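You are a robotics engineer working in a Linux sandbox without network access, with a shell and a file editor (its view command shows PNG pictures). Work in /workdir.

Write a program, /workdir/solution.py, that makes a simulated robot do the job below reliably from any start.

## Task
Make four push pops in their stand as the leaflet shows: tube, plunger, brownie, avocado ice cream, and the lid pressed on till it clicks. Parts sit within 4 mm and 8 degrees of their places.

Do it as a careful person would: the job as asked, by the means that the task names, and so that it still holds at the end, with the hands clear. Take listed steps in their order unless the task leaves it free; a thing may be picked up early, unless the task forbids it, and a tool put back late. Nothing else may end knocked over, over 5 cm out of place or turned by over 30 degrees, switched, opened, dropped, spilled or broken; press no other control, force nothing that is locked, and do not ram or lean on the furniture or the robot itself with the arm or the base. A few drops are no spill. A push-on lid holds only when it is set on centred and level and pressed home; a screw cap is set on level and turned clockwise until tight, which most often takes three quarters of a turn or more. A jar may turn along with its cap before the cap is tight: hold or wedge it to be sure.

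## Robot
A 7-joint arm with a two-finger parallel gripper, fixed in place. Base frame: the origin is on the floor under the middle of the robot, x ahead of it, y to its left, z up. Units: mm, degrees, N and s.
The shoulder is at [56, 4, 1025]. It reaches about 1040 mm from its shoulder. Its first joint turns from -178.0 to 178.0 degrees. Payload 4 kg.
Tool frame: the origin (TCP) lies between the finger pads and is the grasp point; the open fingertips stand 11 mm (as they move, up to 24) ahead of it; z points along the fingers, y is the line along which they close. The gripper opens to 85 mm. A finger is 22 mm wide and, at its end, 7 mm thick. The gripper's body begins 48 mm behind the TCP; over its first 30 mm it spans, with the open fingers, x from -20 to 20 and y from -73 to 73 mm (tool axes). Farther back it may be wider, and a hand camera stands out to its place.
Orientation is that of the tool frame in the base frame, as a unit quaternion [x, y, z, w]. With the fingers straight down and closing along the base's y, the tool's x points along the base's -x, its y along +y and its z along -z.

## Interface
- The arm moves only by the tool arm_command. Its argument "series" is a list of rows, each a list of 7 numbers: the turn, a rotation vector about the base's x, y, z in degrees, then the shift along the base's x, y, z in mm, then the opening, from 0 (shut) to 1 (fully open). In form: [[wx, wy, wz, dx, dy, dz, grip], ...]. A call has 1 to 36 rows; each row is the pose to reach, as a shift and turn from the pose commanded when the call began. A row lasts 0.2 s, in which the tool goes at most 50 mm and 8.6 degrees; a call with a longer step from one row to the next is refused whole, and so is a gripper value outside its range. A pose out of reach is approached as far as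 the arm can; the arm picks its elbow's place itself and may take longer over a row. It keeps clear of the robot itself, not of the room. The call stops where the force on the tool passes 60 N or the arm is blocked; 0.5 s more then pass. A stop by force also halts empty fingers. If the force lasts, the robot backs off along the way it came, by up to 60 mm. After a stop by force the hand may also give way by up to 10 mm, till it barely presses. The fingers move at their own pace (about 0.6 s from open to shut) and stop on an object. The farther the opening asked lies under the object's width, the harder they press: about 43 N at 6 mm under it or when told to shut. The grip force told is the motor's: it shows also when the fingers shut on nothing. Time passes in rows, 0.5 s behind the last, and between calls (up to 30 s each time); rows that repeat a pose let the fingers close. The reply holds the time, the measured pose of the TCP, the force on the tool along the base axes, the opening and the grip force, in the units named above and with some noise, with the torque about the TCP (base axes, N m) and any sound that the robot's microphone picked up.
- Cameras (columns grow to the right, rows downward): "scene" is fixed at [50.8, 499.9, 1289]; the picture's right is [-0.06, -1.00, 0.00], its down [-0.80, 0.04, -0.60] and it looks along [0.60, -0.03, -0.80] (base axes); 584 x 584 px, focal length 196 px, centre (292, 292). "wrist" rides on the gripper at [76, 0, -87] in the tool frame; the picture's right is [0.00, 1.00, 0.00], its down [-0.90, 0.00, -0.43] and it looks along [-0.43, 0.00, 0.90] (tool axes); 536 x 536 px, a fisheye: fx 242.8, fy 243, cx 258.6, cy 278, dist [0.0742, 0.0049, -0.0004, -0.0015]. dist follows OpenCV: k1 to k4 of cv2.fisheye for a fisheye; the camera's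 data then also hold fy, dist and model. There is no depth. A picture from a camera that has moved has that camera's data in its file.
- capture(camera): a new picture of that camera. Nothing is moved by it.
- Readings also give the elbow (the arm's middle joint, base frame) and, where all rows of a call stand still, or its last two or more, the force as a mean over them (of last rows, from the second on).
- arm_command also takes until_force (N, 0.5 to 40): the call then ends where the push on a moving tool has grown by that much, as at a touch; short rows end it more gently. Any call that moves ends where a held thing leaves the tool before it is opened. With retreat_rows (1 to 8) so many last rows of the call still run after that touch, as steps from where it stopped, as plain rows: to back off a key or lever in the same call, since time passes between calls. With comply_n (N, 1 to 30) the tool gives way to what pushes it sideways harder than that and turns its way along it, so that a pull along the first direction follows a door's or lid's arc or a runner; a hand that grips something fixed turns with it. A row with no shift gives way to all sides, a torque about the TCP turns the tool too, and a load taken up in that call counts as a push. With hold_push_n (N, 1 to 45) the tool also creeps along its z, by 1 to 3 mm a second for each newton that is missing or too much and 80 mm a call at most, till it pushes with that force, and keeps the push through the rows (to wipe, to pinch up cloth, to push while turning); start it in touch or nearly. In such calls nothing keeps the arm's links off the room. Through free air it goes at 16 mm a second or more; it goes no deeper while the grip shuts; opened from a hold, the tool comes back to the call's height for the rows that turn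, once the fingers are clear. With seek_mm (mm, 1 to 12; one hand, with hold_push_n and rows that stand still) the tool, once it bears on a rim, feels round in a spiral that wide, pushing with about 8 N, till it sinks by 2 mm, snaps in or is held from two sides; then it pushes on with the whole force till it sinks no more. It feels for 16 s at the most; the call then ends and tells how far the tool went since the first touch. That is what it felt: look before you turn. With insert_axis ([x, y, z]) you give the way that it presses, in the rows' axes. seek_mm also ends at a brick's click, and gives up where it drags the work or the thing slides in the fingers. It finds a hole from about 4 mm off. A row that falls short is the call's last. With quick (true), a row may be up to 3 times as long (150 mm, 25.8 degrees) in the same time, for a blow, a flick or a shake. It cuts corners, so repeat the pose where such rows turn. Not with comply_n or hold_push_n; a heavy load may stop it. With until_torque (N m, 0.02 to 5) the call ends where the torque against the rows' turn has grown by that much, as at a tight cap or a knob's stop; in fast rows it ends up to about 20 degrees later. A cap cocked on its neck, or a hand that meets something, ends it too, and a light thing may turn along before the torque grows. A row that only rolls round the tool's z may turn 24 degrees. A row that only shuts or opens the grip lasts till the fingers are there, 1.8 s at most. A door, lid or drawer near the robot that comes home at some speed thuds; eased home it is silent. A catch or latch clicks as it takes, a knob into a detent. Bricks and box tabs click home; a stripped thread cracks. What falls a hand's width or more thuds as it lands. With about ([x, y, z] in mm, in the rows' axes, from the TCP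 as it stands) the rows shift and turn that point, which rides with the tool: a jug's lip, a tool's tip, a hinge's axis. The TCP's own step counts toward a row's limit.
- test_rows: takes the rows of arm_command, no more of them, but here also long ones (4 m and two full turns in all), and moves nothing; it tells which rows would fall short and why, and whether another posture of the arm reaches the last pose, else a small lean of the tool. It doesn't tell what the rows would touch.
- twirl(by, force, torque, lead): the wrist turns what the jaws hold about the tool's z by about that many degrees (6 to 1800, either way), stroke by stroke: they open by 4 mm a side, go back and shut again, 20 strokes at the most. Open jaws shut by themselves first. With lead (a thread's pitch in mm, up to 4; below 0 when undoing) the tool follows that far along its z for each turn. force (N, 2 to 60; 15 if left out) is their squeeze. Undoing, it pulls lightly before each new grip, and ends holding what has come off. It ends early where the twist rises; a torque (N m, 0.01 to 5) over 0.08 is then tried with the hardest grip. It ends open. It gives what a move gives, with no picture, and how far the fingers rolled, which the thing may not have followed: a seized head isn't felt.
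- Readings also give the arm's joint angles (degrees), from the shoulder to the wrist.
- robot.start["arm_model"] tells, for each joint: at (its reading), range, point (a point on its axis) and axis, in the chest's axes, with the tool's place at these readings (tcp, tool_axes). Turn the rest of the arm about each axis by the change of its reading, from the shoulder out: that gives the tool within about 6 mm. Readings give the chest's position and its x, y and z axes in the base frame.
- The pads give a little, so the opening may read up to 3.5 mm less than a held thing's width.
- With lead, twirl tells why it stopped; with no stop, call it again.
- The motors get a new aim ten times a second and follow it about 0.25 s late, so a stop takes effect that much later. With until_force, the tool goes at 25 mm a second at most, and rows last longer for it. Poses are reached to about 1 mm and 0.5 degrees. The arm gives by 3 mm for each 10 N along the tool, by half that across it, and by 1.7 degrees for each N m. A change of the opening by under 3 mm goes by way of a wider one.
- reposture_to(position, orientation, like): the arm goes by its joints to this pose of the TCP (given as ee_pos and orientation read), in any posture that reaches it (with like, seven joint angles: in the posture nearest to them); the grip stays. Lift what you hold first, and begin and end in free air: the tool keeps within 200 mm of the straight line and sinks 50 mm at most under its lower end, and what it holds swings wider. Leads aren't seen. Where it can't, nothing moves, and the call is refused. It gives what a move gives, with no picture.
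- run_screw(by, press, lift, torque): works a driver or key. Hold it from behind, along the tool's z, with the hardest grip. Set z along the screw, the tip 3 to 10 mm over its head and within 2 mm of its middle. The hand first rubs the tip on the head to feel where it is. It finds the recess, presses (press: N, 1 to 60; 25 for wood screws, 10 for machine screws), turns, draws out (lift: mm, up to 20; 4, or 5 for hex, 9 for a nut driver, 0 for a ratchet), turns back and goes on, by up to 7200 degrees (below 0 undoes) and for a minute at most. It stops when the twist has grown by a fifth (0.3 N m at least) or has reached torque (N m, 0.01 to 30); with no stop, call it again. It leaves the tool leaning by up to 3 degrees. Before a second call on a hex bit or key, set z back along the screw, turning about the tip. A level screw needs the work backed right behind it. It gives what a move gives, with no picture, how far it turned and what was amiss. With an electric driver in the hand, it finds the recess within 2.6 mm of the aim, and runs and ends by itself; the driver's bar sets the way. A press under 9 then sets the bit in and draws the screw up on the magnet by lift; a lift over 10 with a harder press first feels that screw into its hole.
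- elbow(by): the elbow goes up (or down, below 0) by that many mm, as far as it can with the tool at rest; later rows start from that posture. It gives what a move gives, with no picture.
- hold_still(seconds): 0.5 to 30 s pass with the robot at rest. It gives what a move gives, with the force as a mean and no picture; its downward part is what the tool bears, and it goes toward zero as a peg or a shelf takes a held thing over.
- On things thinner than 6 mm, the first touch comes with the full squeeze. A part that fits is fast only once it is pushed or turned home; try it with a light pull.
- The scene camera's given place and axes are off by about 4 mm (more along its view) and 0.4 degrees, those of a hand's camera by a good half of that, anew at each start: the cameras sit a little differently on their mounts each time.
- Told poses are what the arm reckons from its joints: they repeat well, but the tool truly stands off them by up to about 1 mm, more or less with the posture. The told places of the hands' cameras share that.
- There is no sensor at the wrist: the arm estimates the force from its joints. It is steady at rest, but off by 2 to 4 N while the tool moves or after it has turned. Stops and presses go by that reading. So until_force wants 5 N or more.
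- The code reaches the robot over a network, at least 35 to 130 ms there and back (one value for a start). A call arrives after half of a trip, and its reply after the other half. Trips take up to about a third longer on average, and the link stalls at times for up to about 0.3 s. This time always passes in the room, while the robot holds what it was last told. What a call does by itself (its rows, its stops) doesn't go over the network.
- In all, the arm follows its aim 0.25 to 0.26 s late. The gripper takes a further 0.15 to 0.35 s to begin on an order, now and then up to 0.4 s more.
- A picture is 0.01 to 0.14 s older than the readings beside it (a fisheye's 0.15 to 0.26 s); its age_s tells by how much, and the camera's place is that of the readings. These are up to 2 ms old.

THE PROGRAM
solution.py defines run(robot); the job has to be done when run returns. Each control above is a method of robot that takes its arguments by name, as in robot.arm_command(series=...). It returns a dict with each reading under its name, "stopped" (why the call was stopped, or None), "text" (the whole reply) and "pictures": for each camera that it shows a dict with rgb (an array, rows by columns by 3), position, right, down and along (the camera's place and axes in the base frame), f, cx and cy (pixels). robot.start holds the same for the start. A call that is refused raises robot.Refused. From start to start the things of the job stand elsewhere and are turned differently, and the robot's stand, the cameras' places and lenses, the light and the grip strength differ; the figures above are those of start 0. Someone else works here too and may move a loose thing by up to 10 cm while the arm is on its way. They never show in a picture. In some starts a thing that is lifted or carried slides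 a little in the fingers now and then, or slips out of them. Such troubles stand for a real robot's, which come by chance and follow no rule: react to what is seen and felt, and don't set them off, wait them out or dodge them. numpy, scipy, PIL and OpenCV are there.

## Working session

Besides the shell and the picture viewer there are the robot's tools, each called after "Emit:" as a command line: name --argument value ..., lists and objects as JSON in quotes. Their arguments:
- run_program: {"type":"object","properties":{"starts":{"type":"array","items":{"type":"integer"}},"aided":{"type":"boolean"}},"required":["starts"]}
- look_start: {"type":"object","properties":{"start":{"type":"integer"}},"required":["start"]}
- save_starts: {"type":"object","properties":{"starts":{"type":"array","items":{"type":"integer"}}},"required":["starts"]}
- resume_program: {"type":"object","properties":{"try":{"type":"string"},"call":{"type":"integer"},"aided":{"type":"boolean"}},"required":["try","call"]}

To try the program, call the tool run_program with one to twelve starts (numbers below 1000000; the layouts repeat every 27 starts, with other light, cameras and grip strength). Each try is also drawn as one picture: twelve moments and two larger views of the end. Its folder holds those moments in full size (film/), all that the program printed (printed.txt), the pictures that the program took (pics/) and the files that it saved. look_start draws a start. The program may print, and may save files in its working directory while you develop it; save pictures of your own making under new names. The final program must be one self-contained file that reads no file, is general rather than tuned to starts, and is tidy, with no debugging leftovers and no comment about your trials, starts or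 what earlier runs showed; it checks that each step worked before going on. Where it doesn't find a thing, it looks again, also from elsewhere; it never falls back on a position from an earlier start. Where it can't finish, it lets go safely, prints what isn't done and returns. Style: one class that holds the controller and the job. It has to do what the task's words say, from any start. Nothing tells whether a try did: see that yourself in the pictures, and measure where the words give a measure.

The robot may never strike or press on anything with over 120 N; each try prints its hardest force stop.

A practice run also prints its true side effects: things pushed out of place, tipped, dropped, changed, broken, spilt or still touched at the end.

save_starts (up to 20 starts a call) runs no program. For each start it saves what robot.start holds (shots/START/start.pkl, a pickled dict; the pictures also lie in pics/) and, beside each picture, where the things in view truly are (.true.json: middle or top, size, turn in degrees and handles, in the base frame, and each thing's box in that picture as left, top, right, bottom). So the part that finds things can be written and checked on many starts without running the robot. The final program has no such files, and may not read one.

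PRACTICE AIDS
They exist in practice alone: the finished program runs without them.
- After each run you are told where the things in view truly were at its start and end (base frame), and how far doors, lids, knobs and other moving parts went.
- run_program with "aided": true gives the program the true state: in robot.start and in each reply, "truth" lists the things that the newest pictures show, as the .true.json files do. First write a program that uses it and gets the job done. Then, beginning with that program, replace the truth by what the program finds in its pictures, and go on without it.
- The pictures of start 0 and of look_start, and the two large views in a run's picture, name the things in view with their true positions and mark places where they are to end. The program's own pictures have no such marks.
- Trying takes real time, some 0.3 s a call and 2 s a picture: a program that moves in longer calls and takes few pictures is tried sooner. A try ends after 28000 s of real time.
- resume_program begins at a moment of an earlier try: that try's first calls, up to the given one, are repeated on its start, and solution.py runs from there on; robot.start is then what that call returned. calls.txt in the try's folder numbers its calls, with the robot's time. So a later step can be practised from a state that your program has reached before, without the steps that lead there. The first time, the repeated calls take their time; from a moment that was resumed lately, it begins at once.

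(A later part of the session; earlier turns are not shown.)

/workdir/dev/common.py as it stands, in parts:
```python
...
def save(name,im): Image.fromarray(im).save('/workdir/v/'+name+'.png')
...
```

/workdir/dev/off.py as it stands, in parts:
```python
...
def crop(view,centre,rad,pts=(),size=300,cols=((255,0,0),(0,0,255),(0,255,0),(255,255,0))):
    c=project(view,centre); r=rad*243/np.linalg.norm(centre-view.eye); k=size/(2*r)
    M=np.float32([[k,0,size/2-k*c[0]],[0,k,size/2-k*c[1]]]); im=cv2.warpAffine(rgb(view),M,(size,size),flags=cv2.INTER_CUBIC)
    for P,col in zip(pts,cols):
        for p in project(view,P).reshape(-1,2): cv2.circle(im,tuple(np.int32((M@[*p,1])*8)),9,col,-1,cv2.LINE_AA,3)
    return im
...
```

Emit:
run_program --starts '[72,73,74,75,76,77,78,79,80,81]'

```text
start 72: the program ran to its end; ended at 1208 s after 846 calls; force stops 0; side effects: none; picture: runs/034_start72/film.png
truly, at the start (base frame, mm): push pop stand middle [455.0, -101.0, 786.0], turned -91.0 degrees; push pop tube middle [253.0, 91.0, 777.0], turned 4.0 degrees; plunger middle [210.0, -114.0, 752.0], turned -173.0 degrees; brownie round middle [217.0, -484.0, 751.0], turned -126.0 degrees; avocado ice cream round middle [358.0, -257.0, 755.0], turned 88.0 degrees; push pop tube middle [329.0, 87.0, 777.0], turned -105.0 degrees; plunger middle [328.0, 2.0, 752.0], turned -92.0 degrees; brownie round middle [211.0, -310.0, 751.0], turned -116.0 degrees; push pop tube middle [430.0, 116.0, 777.0], turned -110.0 degrees; plunger middle [356.0, -109.0, 753.0], turned -176.0 degrees; brownie round middle [289.0, -350.0, 755.0], turned 88.0 degrees; avocado ice cream round middle [477.0, -366.0, 759.0], turned -90.0 degrees; push pop tube middle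 [520.0, 137.0, 777.0], turned -70.0 degrees; plunger middle [242.0, -195.0, 770.0], turned -161.0 degrees; brownie round middle [594.0, -426.0, 751.0], turned 82.0 degrees; avocado ice cream round middle [210.0, -401.0, 755.0], turned 64.0 degrees
truly, at the end (base frame, mm): push pop stand middle [455.0, -101.0, 786.0], turned -91.0 degrees; push pop tube middle [453.0, -215.0, 855.0], turned 26.0 degrees; brownie round middle [457.0, 15.0, 844.0], turned -119.0 degrees; avocado ice cream round middle [457.0, -63.0, 870.0], turned 87.0 degrees; push pop tube middle [455.0, -139.0, 855.0], turned -66.0 degrees; avocado ice cream round middle [458.0, 13.0, 870.0], turned -161.0 degrees; push pop tube middle [458.0, 14.0, 855.0], turned -115.0 degrees; plunger middle [457.0, -62.0, 797.0], turned -109.0 degrees; push pop tube middle [456.0, -62.0, 855.0], turned -71.0 degrees; brownie round middle [457.0, -62.0, 844.0], turned 82.0 degrees; push pop lid middle [453.0, -215.0, 890.0], turned -114.0 degrees; push pop lid middle [456.0, -62.0, 890.0], turned -83.0 degrees; push pop lid middle [458.0, 14.0, 890.0], turned -93.0 degrees; push pop lid middle [455.0, -139.0, 890.0], turned -40.0 degrees; plunger rack middle [277.0, -100.0, 760.0], turned -89.0 degrees; chilled steel tray middle [390.0, -382.0, 744.0], turned -90.0 degrees

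start 73: the program ran to its end; ended at 1472 s after 955 calls; force stops 0; side effects: none; picture: runs/034_start73/film.png
truly, at the start (base frame, mm): push pop stand middle [635.0, -100.0, 786.0], turned -90.0 degrees; push pop tube middle [451.0, 105.0, 777.0], turned 99.0 degrees; plunger middle [412.0, -6.0, 752.0], turned -170.0 degrees; brownie round middle [410.0, -412.0, 751.0], turned 57.0 degrees; avocado ice cream round middle [551.0, -491.0, 755.0], turned -176.0 degrees; push pop tube middle [533.0, 138.0, 777.0], turned -103.0 degrees; plunger middle [555.0, -87.0, 753.0], turned -155.0 degrees; brownie round middle [769.0, -356.0, 751.0], turned -36.0 degrees; avocado ice cream round middle [546.0, -243.0, 755.0], turned -117.0 degrees; push pop tube middle [640.0, 134.0, 777.0], turned -55.0 degrees; plunger middle [444.0, -73.0, 770.0], turned -101.0 degrees; brownie round middle [483.0, -357.0, 755.0], turned 168.0 degrees; avocado ice cream round middle [450.0, -497.0, 755.0], turned 164.0 degrees; push pop tube middle [729.0, 211.0, 777.0], turned 80.0 degrees; plunger middle [721.0, -82.0, 752.0], turned 75.0 degrees; brownie round middle [842.0, -404.0, 751.0], turned 36.0 degrees
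truly, at the end (base frame, mm): push pop stand middle [635.0, -100.0, 786.0], turned -90.0 degrees; push pop tube middle [636.0, -138.0, 855.0], turned 99.0 degrees; avocado ice cream round middle [634.0, -62.0, 870.0], turned -172.0 degrees; push pop tube middle [634.0, -62.0, 855.0], turned -103.0 degrees; plunger middle [635.0, -62.0, 797.0], turned 93.0 degrees; brownie round middle [633.0, -62.0, 844.0], turned -15.0 degrees; push pop tube middle [634.0, 14.0, 855.0], turned -55.0 degrees; brownie round middle [636.0, -138.0, 844.0], turned 171.0 degrees; avocado ice cream round middle [633.0, 15.0, 870.0], turned 174.0 degrees; push pop tube middle [635.0, -215.0, 855.0], turned 79.0 degrees; brownie round middle [633.0, 14.0, 844.0], turned 48.0 degrees; push pop lid middle [636.0, -138.0, 890.0], turned -93.0 degrees; push pop lid middle [634.0, -62.0, 890.0], turned -90.0 degrees; push pop lid middle [634.0, 14.0, 890.0], turned -90.0 degrees; push pop lid middle [635.0, -215.0, 890.0], turned 68.0 degrees; plunger rack middle [480.0, -100.0, 760.0], turned -90.0 degrees
The plunger of push pop 3 is jammed and is being poured out.

start 74: the program ran to its end; ended at 1176 s after 835 calls; force stops 0; side effects: none; picture: runs/034_start74/film.png
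truly, at the start (base frame, mm): push pop stand middle [635.0, 50.0, 786.0], turned -90.0 degrees; push pop tube middle [465.0, 266.0, 777.0], turned 177.0 degrees; plunger middle [547.0, 2.0, 753.0], turned 168.0 degrees; brownie round middle [442.0, -344.0, 751.0], turned -177.0 degrees; avocado ice cream round middle [479.0, -185.0, 759.0], turned -104.0 degrees; push pop tube middle [547.0, 263.0, 777.0], turned -99.0 degrees; plunger middle [739.0, 62.0, 752.0], turned 3.0 degrees; brownie round middle [410.0, 31.0, 751.0], turned -103.0 degrees; avocado ice cream round middle [728.0, -67.0, 755.0], turned -86.0 degrees; push pop tube middle [642.0, 288.0, 777.0], turned -92.0 degrees; plunger middle [480.0, 14.0, 780.0], turned -90.0 degrees; brownie round middle [508.0, -344.0, 751.0], turned 148.0 degrees; avocado ice cream round middle [557.0, -219.0, 759.0], turned -137.0 degrees; push pop tube middle [728.0, 273.0, 777.0], turned -68.0 degrees; plunger middle [426.0, -42.0, 753.0], turned 7.0 degrees; brownie round middle [547.0, -80.0, 751.0], turned 76.0 degrees
truly, at the end (base frame, mm): push pop stand middle [635.0, 50.0, 786.0], turned -90.0 degrees; push pop tube middle [635.0, 12.0, 855.0], turned 176.0 degrees; plunger middle [635.0, 165.0, 797.0], turned -147.0 degrees; brownie round middle [636.0, 165.0, 844.0], turned 177.0 degrees; avocado ice cream round middle [635.0, 87.0, 870.0], turned -100.0 degrees; push pop tube middle [635.0, 88.0, 855.0], turned -100.0 degrees; plunger middle [635.0, 88.0, 797.0], turned -5.0 degrees; brownie round middle [635.0, 11.0, 844.0], turned -98.0 degrees; push pop tube middle [635.0, 165.0, 855.0], turned -92.0 degrees; plunger middle [635.0, 12.0, 797.0], turned -93.0 degrees; brownie round middle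 [635.0, 88.0, 844.0], turned 174.0 degrees; avocado ice cream round middle [636.0, 12.0, 870.0], turned -138.0 degrees; push pop tube middle [635.0, -64.0, 855.0], turned -68.0 degrees; avocado ice cream round middle [635.0, 166.0, 870.0], turned -149.0 degrees; push pop lid middle [635.0, 12.0, 890.0], turned -97.0 degrees; push pop lid middle [635.0, 88.0, 890.0], turned -80.0 degrees

start 75: the program ran to its end; ended at 1275 s after 863 calls; force stops 0; side effects: none; picture: runs/034_start75/film.png
truly, at the start (base frame, mm): push pop stand middle [449.0, 378.0, 786.0], turned -45.0 degrees; push pop tube middle [156.0, 411.0, 777.0], turned 151.0 degrees; plunger middle [328.0, 359.0, 752.0], turned -137.0 degrees; brownie round middle [549.0, 90.0, 755.0], turned -102.0 degrees; avocado ice cream round middle [499.0, 11.0, 755.0], turned 16.0 degrees; push pop tube middle [422.0, 540.0, 777.0], turned 125.0 degrees; plunger middle [244.0, 301.0, 752.0], turned -117.0 degrees; brownie round middle [833.0, 275.0, 751.0], turned -55.0 degrees; avocado ice cream round middle [648.0, 23.0, 755.0], turned -55.0 degrees; push pop tube middle [279.0, 542.0, 777.0], turned -130.0 degrees; plunger middle [410.0, 295.0, 753.0], turned -134.0 degrees; brownie round middle [602.0, 172.0, 755.0], turned -139.0 degrees; avocado ice cream round middle [585.0, 387.0, 755.0], turned -140.0 degrees; push pop tube middle [328.0, 615.0, 777.0], turned -51.0 degrees; plunger middle [237.0, 482.0, 753.0], turned -38.0 degrees; brownie round middle [668.0, 155.0, 755.0], turned 129.0 degrees
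truly, at the end (base frame, mm): push pop stand middle [449.0, 378.0, 786.0], turned -45.0 degrees; push pop tube middle [530.0, 298.0, 855.0], turned 151.0 degrees; brownie round middle [476.0, 351.0, 844.0], turned -99.0 degrees; avocado ice cream round middle [423.0, 406.0, 870.0], turned 8.0 degrees; push pop tube middle [369.0, 459.0, 855.0], turned 125.0 degrees; brownie round middle [368.0, 460.0, 844.0], turned -59.0 degrees; avocado ice cream round middle [369.0, 459.0, 870.0], turned -58.0 degrees; push pop tube middle [423.0, 406.0, 855.0], turned -130.0 degrees; plunger middle [422.0, 406.0, 797.0], turned -87.0 degrees; push pop tube middle [476.0, 352.0, 855.0], turned -52.0 degrees; brownie round middle [423.0, 405.0, 844.0], turned 117.0 degrees; push pop lid middle [476.0, 352.0, 890.0], turned -42.0 degrees; push pop lid middle [423.0, 406.0, 890.0], turned -40.0 degrees; push pop lid middle [369.0, 459.0, 890.0], turned -44.0 degrees; push pop lid middle [530.0, 298.0, 890.0], turned 179.0 degrees; plunger rack middle [339.0, 269.0, 760.0], turned -45.0 degrees

start 76: the program ran to its end; ended at 1368 s after 952 calls; force stops 0; side effects: none; picture: runs/034_start76/film.png
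truly, at the start (base frame, mm): push pop stand middle [378.0, 378.0, 786.0], turned -45.0 degrees; push pop tube middle [69.0, 365.0, 777.0], turned -178.0 degrees; plunger middle [172.0, 389.0, 753.0], turned 110.0 degrees; brownie round middle [514.0, 156.0, 755.0], turned 100.0 degrees; avocado ice cream round middle [494.0, 42.0, 759.0], turned -45.0 degrees; push pop tube middle [389.0, 733.0, 777.0], turned -155.0 degrees; plunger middle [384.0, 521.0, 752.0], turned -61.0 degrees; brownie round middle [540.0, -13.0, 751.0], turned 37.0 degrees; avocado ice cream round middle [486.0, -43.0, 755.0], turned -128.0 degrees; push pop tube middle [191.0, 523.0, 777.0], turned -158.0 degrees; plunger middle [200.0, 230.0, 751.0], turned 162.0 degrees; brownie round middle [748.0, 253.0, 751.0], turned -138.0 degrees; avocado ice cream round middle [550.0, 364.0, 755.0], turned -140.0 degrees; push pop tube middle [285.0, 599.0, 777.0], turned 74.0 degrees; plunger middle [262.0, 191.0, 753.0], turned -134.0 degrees; brownie round middle [666.0, 107.0, 751.0], turned -27.0 degrees
truly, at the end (base frame, mm): push pop stand middle [378.0, 378.0, 786.0], turned -45.0 degrees; push pop tube middle [405.0, 352.0, 855.0], turned -178.0 degrees; plunger middle [404.0, 351.0, 797.0], turned -87.0 degrees; avocado ice cream round middle [298.0, 459.0, 870.0], turned -37.0 degrees; push pop tube middle [459.0, 298.0, 855.0], turned -110.0 degrees; brownie round middle [299.0, 461.0, 844.0], turned 27.0 degrees; avocado ice cream round middle [352.0, 407.0, 870.0], turned -128.0 degrees; push pop tube middle [298.0, 459.0, 855.0], turned -158.0 degrees; plunger middle [352.0, 407.0, 797.0], turned -56.0 degrees; brownie round middle [351.0, 406.0, 844.0], turned -141.0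 degrees; avocado ice cream round middle [460.0, 299.0, 870.0], turned -145.0 degrees; push pop tube middle [352.0, 406.0, 855.0], turned 74.0 degrees; brownie round middle [405.0, 353.0, 844.0], turned -34.0 degrees; avocado ice cream round middle [404.0, 352.0, 870.0], turned 37.0 degrees; push pop lid middle [459.0, 298.0, 890.0], turned 48.0 degrees; push pop lid middle [352.0, 406.0, 890.0], turned -37.0 degrees

start 77: the program ran to its end; ended at 1181 s after 799 calls; force stops 0; side effects: none; picture: runs/034_start77/film.png
truly, at the start (base frame, mm): push pop stand middle [420.0, -184.0, 786.0], turned -89.0 degrees; push pop tube middle [224.0, -4.0, 777.0], turned 45.0 degrees; plunger middle [226.0, -94.0, 752.0], turned -75.0 degrees; brownie round middle [266.0, -500.0, 755.0], turned -154.0 degrees; avocado ice cream round middle [613.0, -476.0, 755.0], turned 53.0 degrees; push pop tube middle [311.0, -4.0, 777.0], turned -33.0 degrees; plunger middle [261.0, -239.0, 776.0], turned 47.0 degrees; brownie round middle [353.0, -444.0, 755.0], turned -90.0 degrees; avocado ice cream round middle [335.0, -590.0, 755.0], turned 162.0 degrees; push pop tube middle [413.0, 35.0, 777.0], turned -80.0 degrees; plunger middle [520.0, -349.0, 752.0], turned -91.0 degrees; brownie round middle [525.0, -262.0, 751.0], turned -107.0 degrees; avocado ice cream round middle [242.0, -589.0, 755.0], turned -97.0 degrees; push pop tube middle [519.0, -8.0, 777.0], turned -100.0 degrees; plunger middle [326.0, -324.0, 753.0], turned -5.0 degrees; brownie round middle [501.0, -444.0, 755.0], turned -90.0 degrees
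truly, at the end (base frame, mm): push pop stand middle [420.0, -184.0, 786.0], turned -89.0 degrees; plunger middle [420.0, -145.0, 797.0], turned 9.0 degrees; brownie round middle [420.0, -146.0, 844.0], turned -149.0 degrees; push pop tube middle [422.0, -222.0, 855.0], turned -71.0 degrees; avocado ice cream round middle [416.0, -69.0, 870.0], turned 172.0 degrees; push pop tube middle [417.0, -70.0, 855.0], turned -80.0 degrees; avocado ice cream round middle [419.0, -145.0, 870.0], turned -104.0 degrees; push pop tube middle [420.0, -145.0, 855.0], turned -100.0 degrees; brownie round middle [417.0, -70.0, 844.0], turned -80.0 degrees; push pop lid middle [424.0, -297.0, 890.0], turned -63.0 degrees; push pop lid middle [422.0, -222.0, 890.0], turned -89.0 degrees; push pop lid middle [417.0, -70.0, 890.0], turned -94.0 degrees; push pop lid middle [420.0, -145.0, 890.0], turned -57.0 degrees; plunger rack middle [290.0, -199.0, 760.0], turned -92.0 degrees; chilled steel tray middle [390.0, -482.0, 744.0], turned -90.0 degrees; push pop leaflet middle [696.0, -199.0, 873.0], turned -96.0 degrees

start 78: the program ran to its end; ended at 1184 s after 823 calls; force stops 0; side effects: none; picture: runs/034_start78/film.png
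truly, at the start (base frame, mm): push pop stand middle [378.0, 378.0, 786.0], turned -45.0 degrees; push pop tube middle [80.0, 400.0, 777.0], turned 168.0 degrees; plunger middle [213.0, 407.0, 752.0], turned 143.0 degrees; brownie round middle [371.0, 120.0, 751.0], turned -48.0 degrees; avocado ice cream round middle [483.0, 417.0, 755.0], turned 168.0 degrees; push pop tube middle [168.0, 478.0, 777.0], turned 174.0 degrees; plunger middle [134.0, 317.0, 752.0], turned -36.0 degrees; brownie round middle [530.0, 188.0, 755.0], turned 13.0 degrees; avocado ice cream round middle [463.0, 147.0, 759.0], turned 80.0 degrees; push pop tube middle [237.0, 557.0, 777.0], turned 42.0 degrees; plunger middle [254.0, 229.0, 770.0], turned 153.0 degrees; brownie round middle [412.0, 222.0, 751.0], turned 49.0 degrees; avocado ice cream round middle [598.0, 274.0, 759.0], turned -163.0 degrees; push pop tube middle [385.0, 525.0, 777.0], turned -129.0 degrees; plunger middle [346.0, 191.0, 780.0], turned -45.0 degrees; brownie round middle [653.0, 106.0, 751.0], turned 1.0 degrees
truly, at the end (base frame, mm): push pop stand middle [378.0, 378.0, 786.0], turned -45.0 degrees; push pop tube middle [460.0, 298.0, 855.0], turned 168.0 degrees; brownie round middle [351.0, 406.0, 844.0], turned -51.0 degrees; push pop tube middle [405.0, 352.0, 855.0], turned 166.0 degrees; plunger middle [351.0, 406.0, 797.0], turned -74.0 degrees; avocado ice cream round middle [352.0, 406.0, 870.0], turned 77.0 degrees; push pop tube middle [351.0, 406.0, 855.0], turned 42.0 degrees; plunger middle [406.0, 352.0, 797.0], turned 147.0 degrees; brownie round middle [406.0, 352.0, 844.0], turned 60.0 degrees; avocado ice cream round middle [298.0, 459.0, 870.0], turned -162.0 degrees; push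 pop tube middle [298.0, 460.0, 855.0], turned -129.0 degrees; brownie round middle [297.0, 459.0, 844.0], turned 1.0 degrees; push pop lid middle [405.0, 352.0, 890.0], turned -45.0 degrees; push pop lid middle [351.0, 406.0, 890.0], turned -34.0 degrees; push pop lid middle [298.0, 460.0, 890.0], turned -49.0 degrees; push pop lid middle [460.0, 298.0, 890.0], turned 161.0 degrees

start 79: the program ran to its end; ended at 1183 s after 811 calls; force stops 0; side effects: none; picture: runs/034_start79/film.png
truly, at the start (base frame, mm): push pop stand middle [467.0, 152.0, 786.0], turned -91.0 degrees; push pop tube middle [302.0, 371.0, 777.0], turned 160.0 degrees; plunger middle [293.0, 17.0, 753.0], turned -122.0 degrees; brownie round middle [257.0, -78.0, 751.0], turned -139.0 degrees; avocado ice cream round middle [317.0, -161.0, 759.0], turned -176.0 degrees; push pop tube middle [399.0, 367.0, 777.0], turned -102.0 degrees; plunger middle [363.0, 203.0, 780.0], turned -88.0 degrees; brownie round middle [306.0, -245.0, 751.0], turned 105.0 degrees; avocado ice cream round middle [549.0, -81.0, 759.0], turned 9.0 degrees; push pop tube middle [577.0, 307.0, 777.0], turned -80.0 degrees; plunger middle [574.0, 142.0, 753.0], turned 80.0 degrees; brownie round middle [586.0, 19.0, 751.0], turned 126.0 degrees; avocado ice cream round middle [735.0, -143.0, 755.0], turned 124.0 degrees; push pop tube middle [588.0, 379.0, 777.0], turned -97.0 degrees; plunger middle [240.0, 184.0, 747.0], turned 122.0 degrees; brownie round middle [465.0, -163.0, 755.0], turned -17.0 degrees
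truly, at the end (base frame, mm): push pop stand middle [467.0, 152.0, 786.0], turned -91.0 degrees; push pop tube middle [466.0, 38.0, 855.0], turned 165.0 degrees; brownie round middle [468.0, 190.0, 844.0], turned -148.0 degrees; avocado ice cream round middle [469.0, 266.0, 870.0], turned -179.0 degrees; push pop tube middle [468.0, 190.0, 855.0], turned -103.0 degrees; plunger middle [468.0, 190.0, 797.0], turned -89.0 degrees; brownie round middle [468.0, 267.0, 844.0], turned 117.0 degrees; avocado ice cream round middle [467.0, 191.0, 870.0], turned 4.0 degrees; push pop tube middle [469.0, 267.0, 855.0], turned -80.0 degrees; plunger middle [466.0, 114.0, 797.0], turned 52.0 degrees; push pop tube middle [466.0, 114.0, 855.0], turned -99.0 degrees; brownie round middle [466.0, 114.0, 844.0], turned -14.0 degrees; push pop lid middle [466.0, 114.0, 890.0], turned -76.0 degrees; push pop lid middle [468.0, 190.0, 890.0], turned -90.0 degrees; push pop lid middle [469.0, 267.0, 890.0], turned -83.0 degrees; push pop lid middle [466.0, 38.0, 890.0], turned -41.0 degrees

start 80: the program ran to its end; ended at 1236 s after 881 calls; force stops 0; side effects: none; picture: runs/034_start80/film.png
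truly, at the start (base frame, mm): push pop stand middle [520.0, 308.0, 786.0], turned -45.0 degrees; push pop tube middle [260.0, 331.0, 777.0], turned -71.0 degrees; plunger middle [424.0, 286.0, 752.0], turned -58.0 degrees; brownie round middle [582.0, 25.0, 755.0], turned -45.0 degrees; avocado ice cream round middle [568.0, -58.0, 755.0], turned 40.0 degrees; push pop tube middle [461.0, 701.0, 777.0], turned -44.0 degrees; plunger middle [383.0, 117.0, 753.0], turned -102.0 degrees; brownie round middle [711.0, 148.0, 755.0], turned 10.0 degrees; avocado ice cream round middle [688.0, 23.0, 759.0], turned -45.0 degrees; push pop tube middle [525.0, 442.0, 777.0], turned -137.0 degrees; plunger middle [458.0, 45.0, 752.0], turned -115.0 degrees; brownie round middle [888.0, 200.0, 751.0], turned -110.0 degrees; avocado ice cream round middle [760.0, 0.0, 755.0], turned 52.0 degrees; push pop tube middle [578.0, 390.0, 777.0], turned -20.0 degrees; plunger middle [567.0, 141.0, 752.0], turned -125.0 degrees; brownie round middle [535.0, 75.0, 751.0], turned 162.0 degrees
truly, at the end (base frame, mm): push pop stand middle [520.0, 308.0, 786.0], turned -45.0 degrees; push pop tube middle [547.0, 281.0, 855.0], turned -71.0 degrees; plunger middle [492.0, 335.0, 797.0], turned -145.0 degrees; brownie round middle [491.0, 333.0, 844.0], turned -61.0 degrees; push pop tube middle [600.0, 227.0, 855.0], turned -21.0 degrees; avocado ice cream round middle [493.0, 334.0, 870.0], turned -35.0 degrees; push pop tube middle [440.0, 388.0, 855.0], turned -142.0 degrees; brownie round middle [440.0, 388.0, 844.0], turned -107.0 degrees; avocado ice cream round middle [438.0, 388.0, 870.0], turned 58.0 degrees; push pop tube middle [492.0, 335.0, 855.0], turned -17.0 degrees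; push pop lid middle [440.0, 388.0, 890.0], turned 36.0 degrees; push pop lid middle [600.0, 227.0, 890.0], turned -45.0 degrees; push pop lid middle [547.0, 281.0, 890.0], turned -45.0 degrees; push pop lid middle [492.0, 335.0, 890.0], turned 11.0 degrees; plunger rack middle [410.0, 198.0, 760.0], turned -45.0 degrees; chilled steel tray middle [687.0, 76.0, 744.0], turned -45.0 degrees

start 81: the program ran to its end; ended at 1141 s after 796 calls; force stops 0; side effects: none; picture: runs/034_start81/film.png
truly, at the start (base frame, mm): push pop stand middle [414.0, 414.0, 786.0], turned -45.0 degrees; push pop tube middle [109.0, 424.0, 777.0], turned 165.0 degrees; plunger middle [181.0, 492.0, 753.0], turned -7.0 degrees; brownie round middle [582.0, 32.0, 751.0], turned 164.0 degrees; avocado ice cream round middle [528.0, -17.0, 755.0], turned -22.0 degrees; push pop tube middle [324.0, 373.0, 777.0], turned 133.0 degrees; plunger middle [440.0, 527.0, 752.0], turned -30.0 degrees; brownie round middle [428.0, 269.0, 751.0], turned 154.0 degrees; avocado ice cream round middle [639.0, 90.0, 755.0], turned 28.0 degrees; push pop tube middle [266.0, 581.0, 777.0], turned 158.0 degrees; plunger middle [264.0, 213.0, 745.0], turned 119.0 degrees; brownie round middle [478.0, 153.0, 755.0], turned 107.0 degrees; avocado ice cream round middle [628.0, 228.0, 759.0], turned -37.0 degrees; push pop tube middle [367.0, 775.0, 777.0], turned 147.0 degrees; plunger middle [325.0, 166.0, 749.0], turned 137.0 degrees; brownie round middle [540.0, 187.0, 755.0], turned 29.0 degrees
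truly, at the end (base frame, mm): push pop stand middle [414.0, 414.0, 786.0], turned -45.0 degrees; push pop tube middle [440.0, 387.0, 855.0], turned 165.0 degrees; brownie round middle [386.0, 440.0, 844.0], turned 162.0 degrees; avocado ice cream round middle [386.0, 441.0, 870.0], turned -21.0 degrees; push pop tube middle [386.0, 440.0, 855.0], turned 133.0 degrees; plunger middle [387.0, 440.0, 797.0], turned -116.0 degrees; brownie round middle [440.0, 386.0, 844.0], turned 159.0 degrees; avocado ice cream round middle [440.0, 387.0, 870.0], turned 34.0 degrees; push pop tube middle [333.0, 495.0, 855.0], turned 158.0 degrees; brownie round middle [332.0, 494.0, 844.0], turned 97.0 degrees; avocado ice cream round middle [494.0, 333.0, 870.0], turned -31.0 degrees; push pop tube middle [494.0, 332.0, 855.0], turned -176.0 degrees; avocado ice cream round middle [333.0, 494.0, 870.0], turned -178.0 degrees; push pop lid middle [440.0, 387.0, 890.0], turned -52.0 degrees; push pop lid middle [386.0, 440.0, 890.0], turned -60.0 degrees; push pop lid middle [333.0, 495.0, 890.0], turned -50.0 degrees
```

```bash
cd /workdir && md5sum solution.py runs/034_start72/solution.py && cat src/*.py | md5sum && for d in runs/034_*; do echo "$d: $(cat $d/printed.txt 2>/dev/null | tr '\n' ' ')"; done; python - <<'E'
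from PIL import Image, ImageDraw
import glob
W=Image.new('RGB',(5*380,2*330))
for k,s in enumerate(range(72,82)):
    F=sorted(glob.glob(f'runs/034_start{s}/pics/*wrist.png'),key=lambda f:int(f.split('/')[-1].split('_')[0]))
    im=Image.open(F[-1]).convert('RGB').crop((0,0,536,465)).resize((380,330)); ImageDraw.Draw(im).text((5,5),str(s),fill='white'); W.paste(im,(k%5*380,k//5*330))
W.save('v/end.png')
E
```

```text
df29f85418ea5688bf7530ee1fc996bf  solution.py
df29f85418ea5688bf7530ee1fc996bf  runs/034_start72/solution.py
df29f85418ea5688bf7530ee1fc996bf  -
runs/034_start72: 
runs/034_start73: The plunger of push pop 3 is jammed and is being poured out. 
runs/034_start74: 
runs/034_start75: 
runs/034_start76: 
runs/034_start77: 
runs/034_start78: 
runs/034_start79: 
runs/034_start80: 
runs/034_start81: 
```

View /workdir/v/end.png

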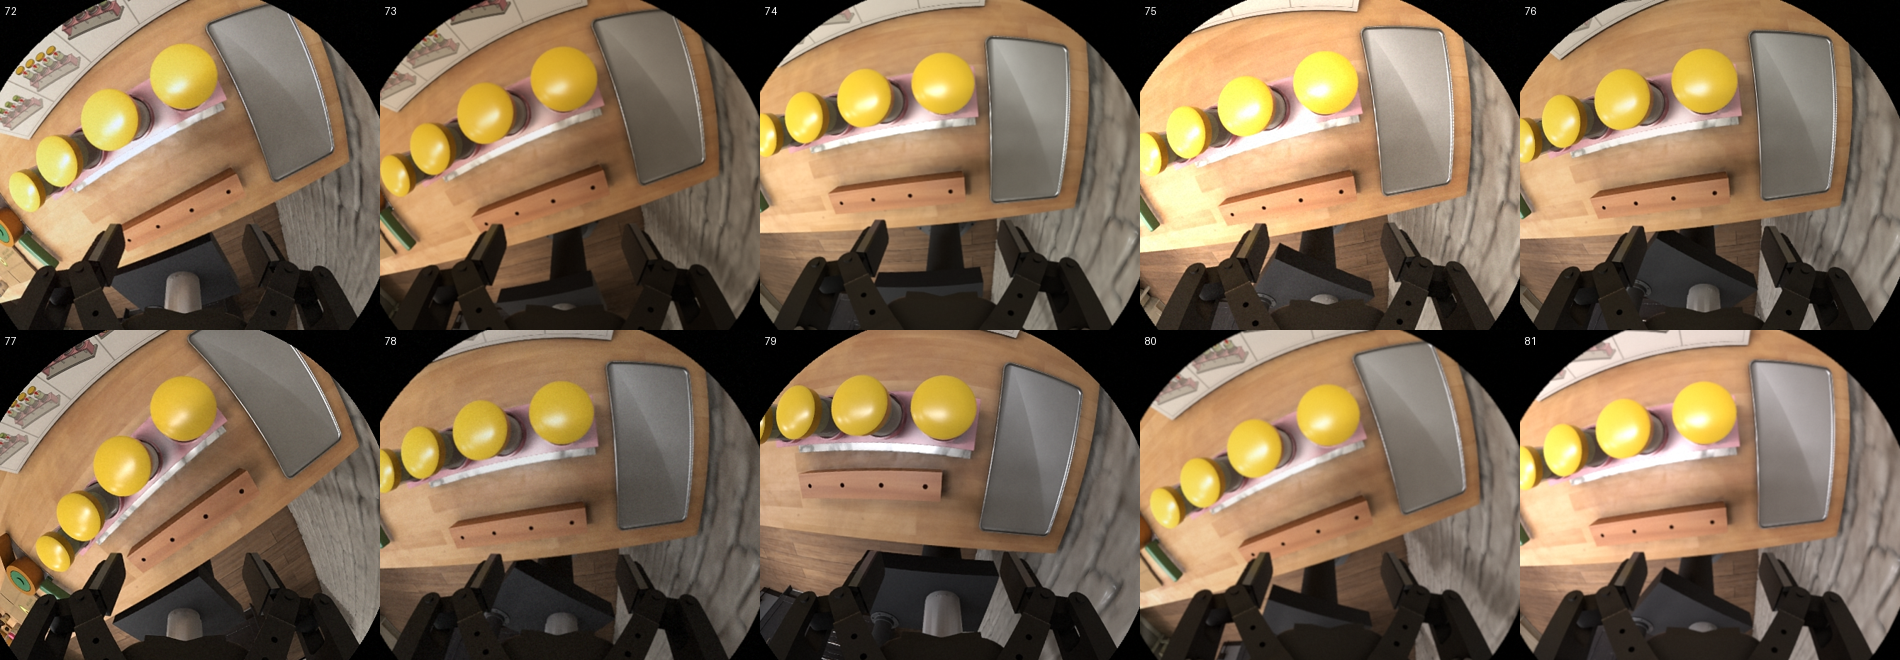

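View /workdir/runs/034_start76/film.png

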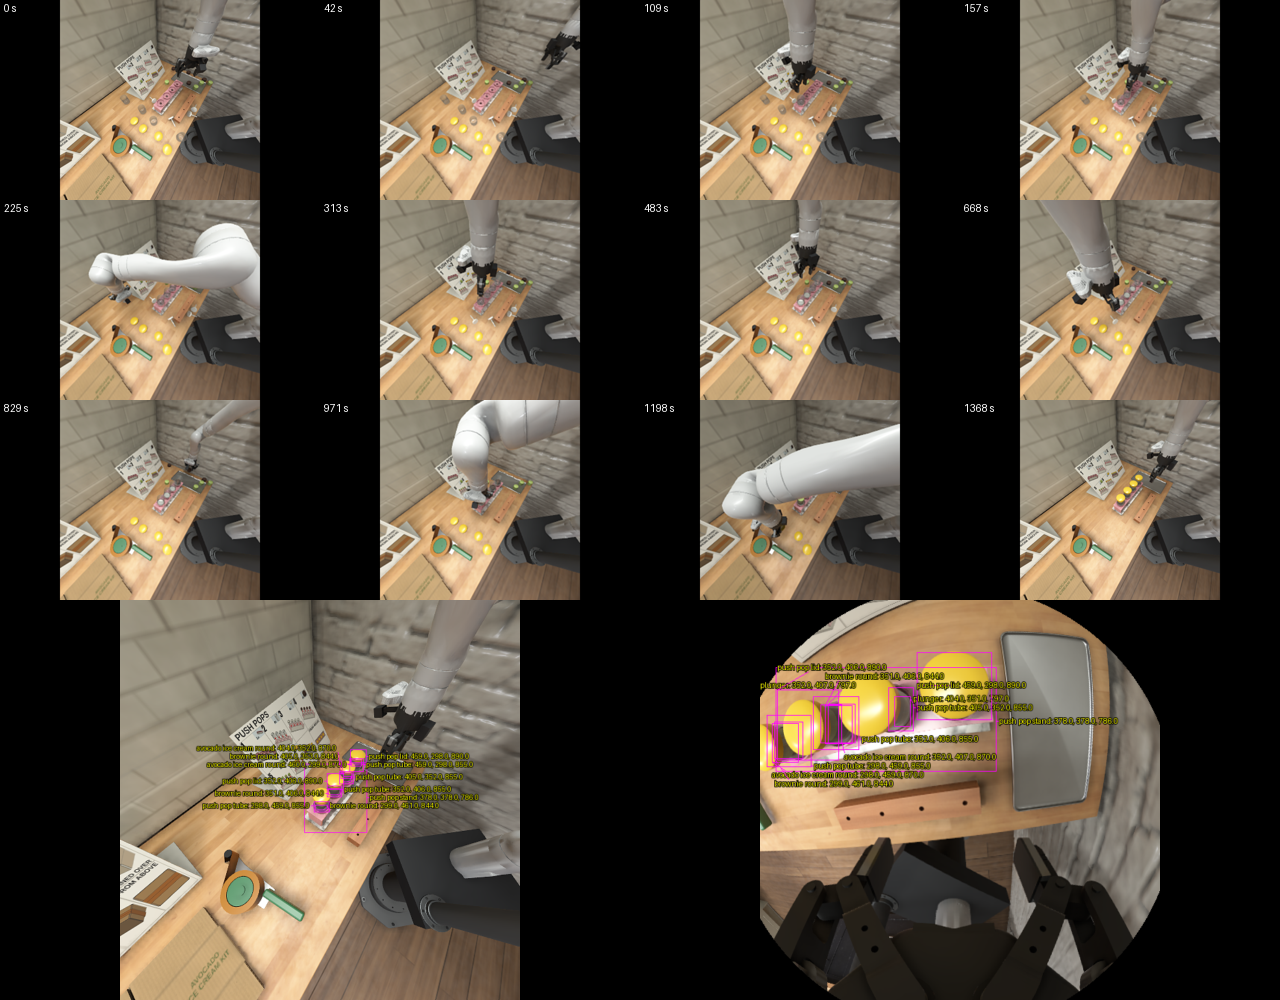

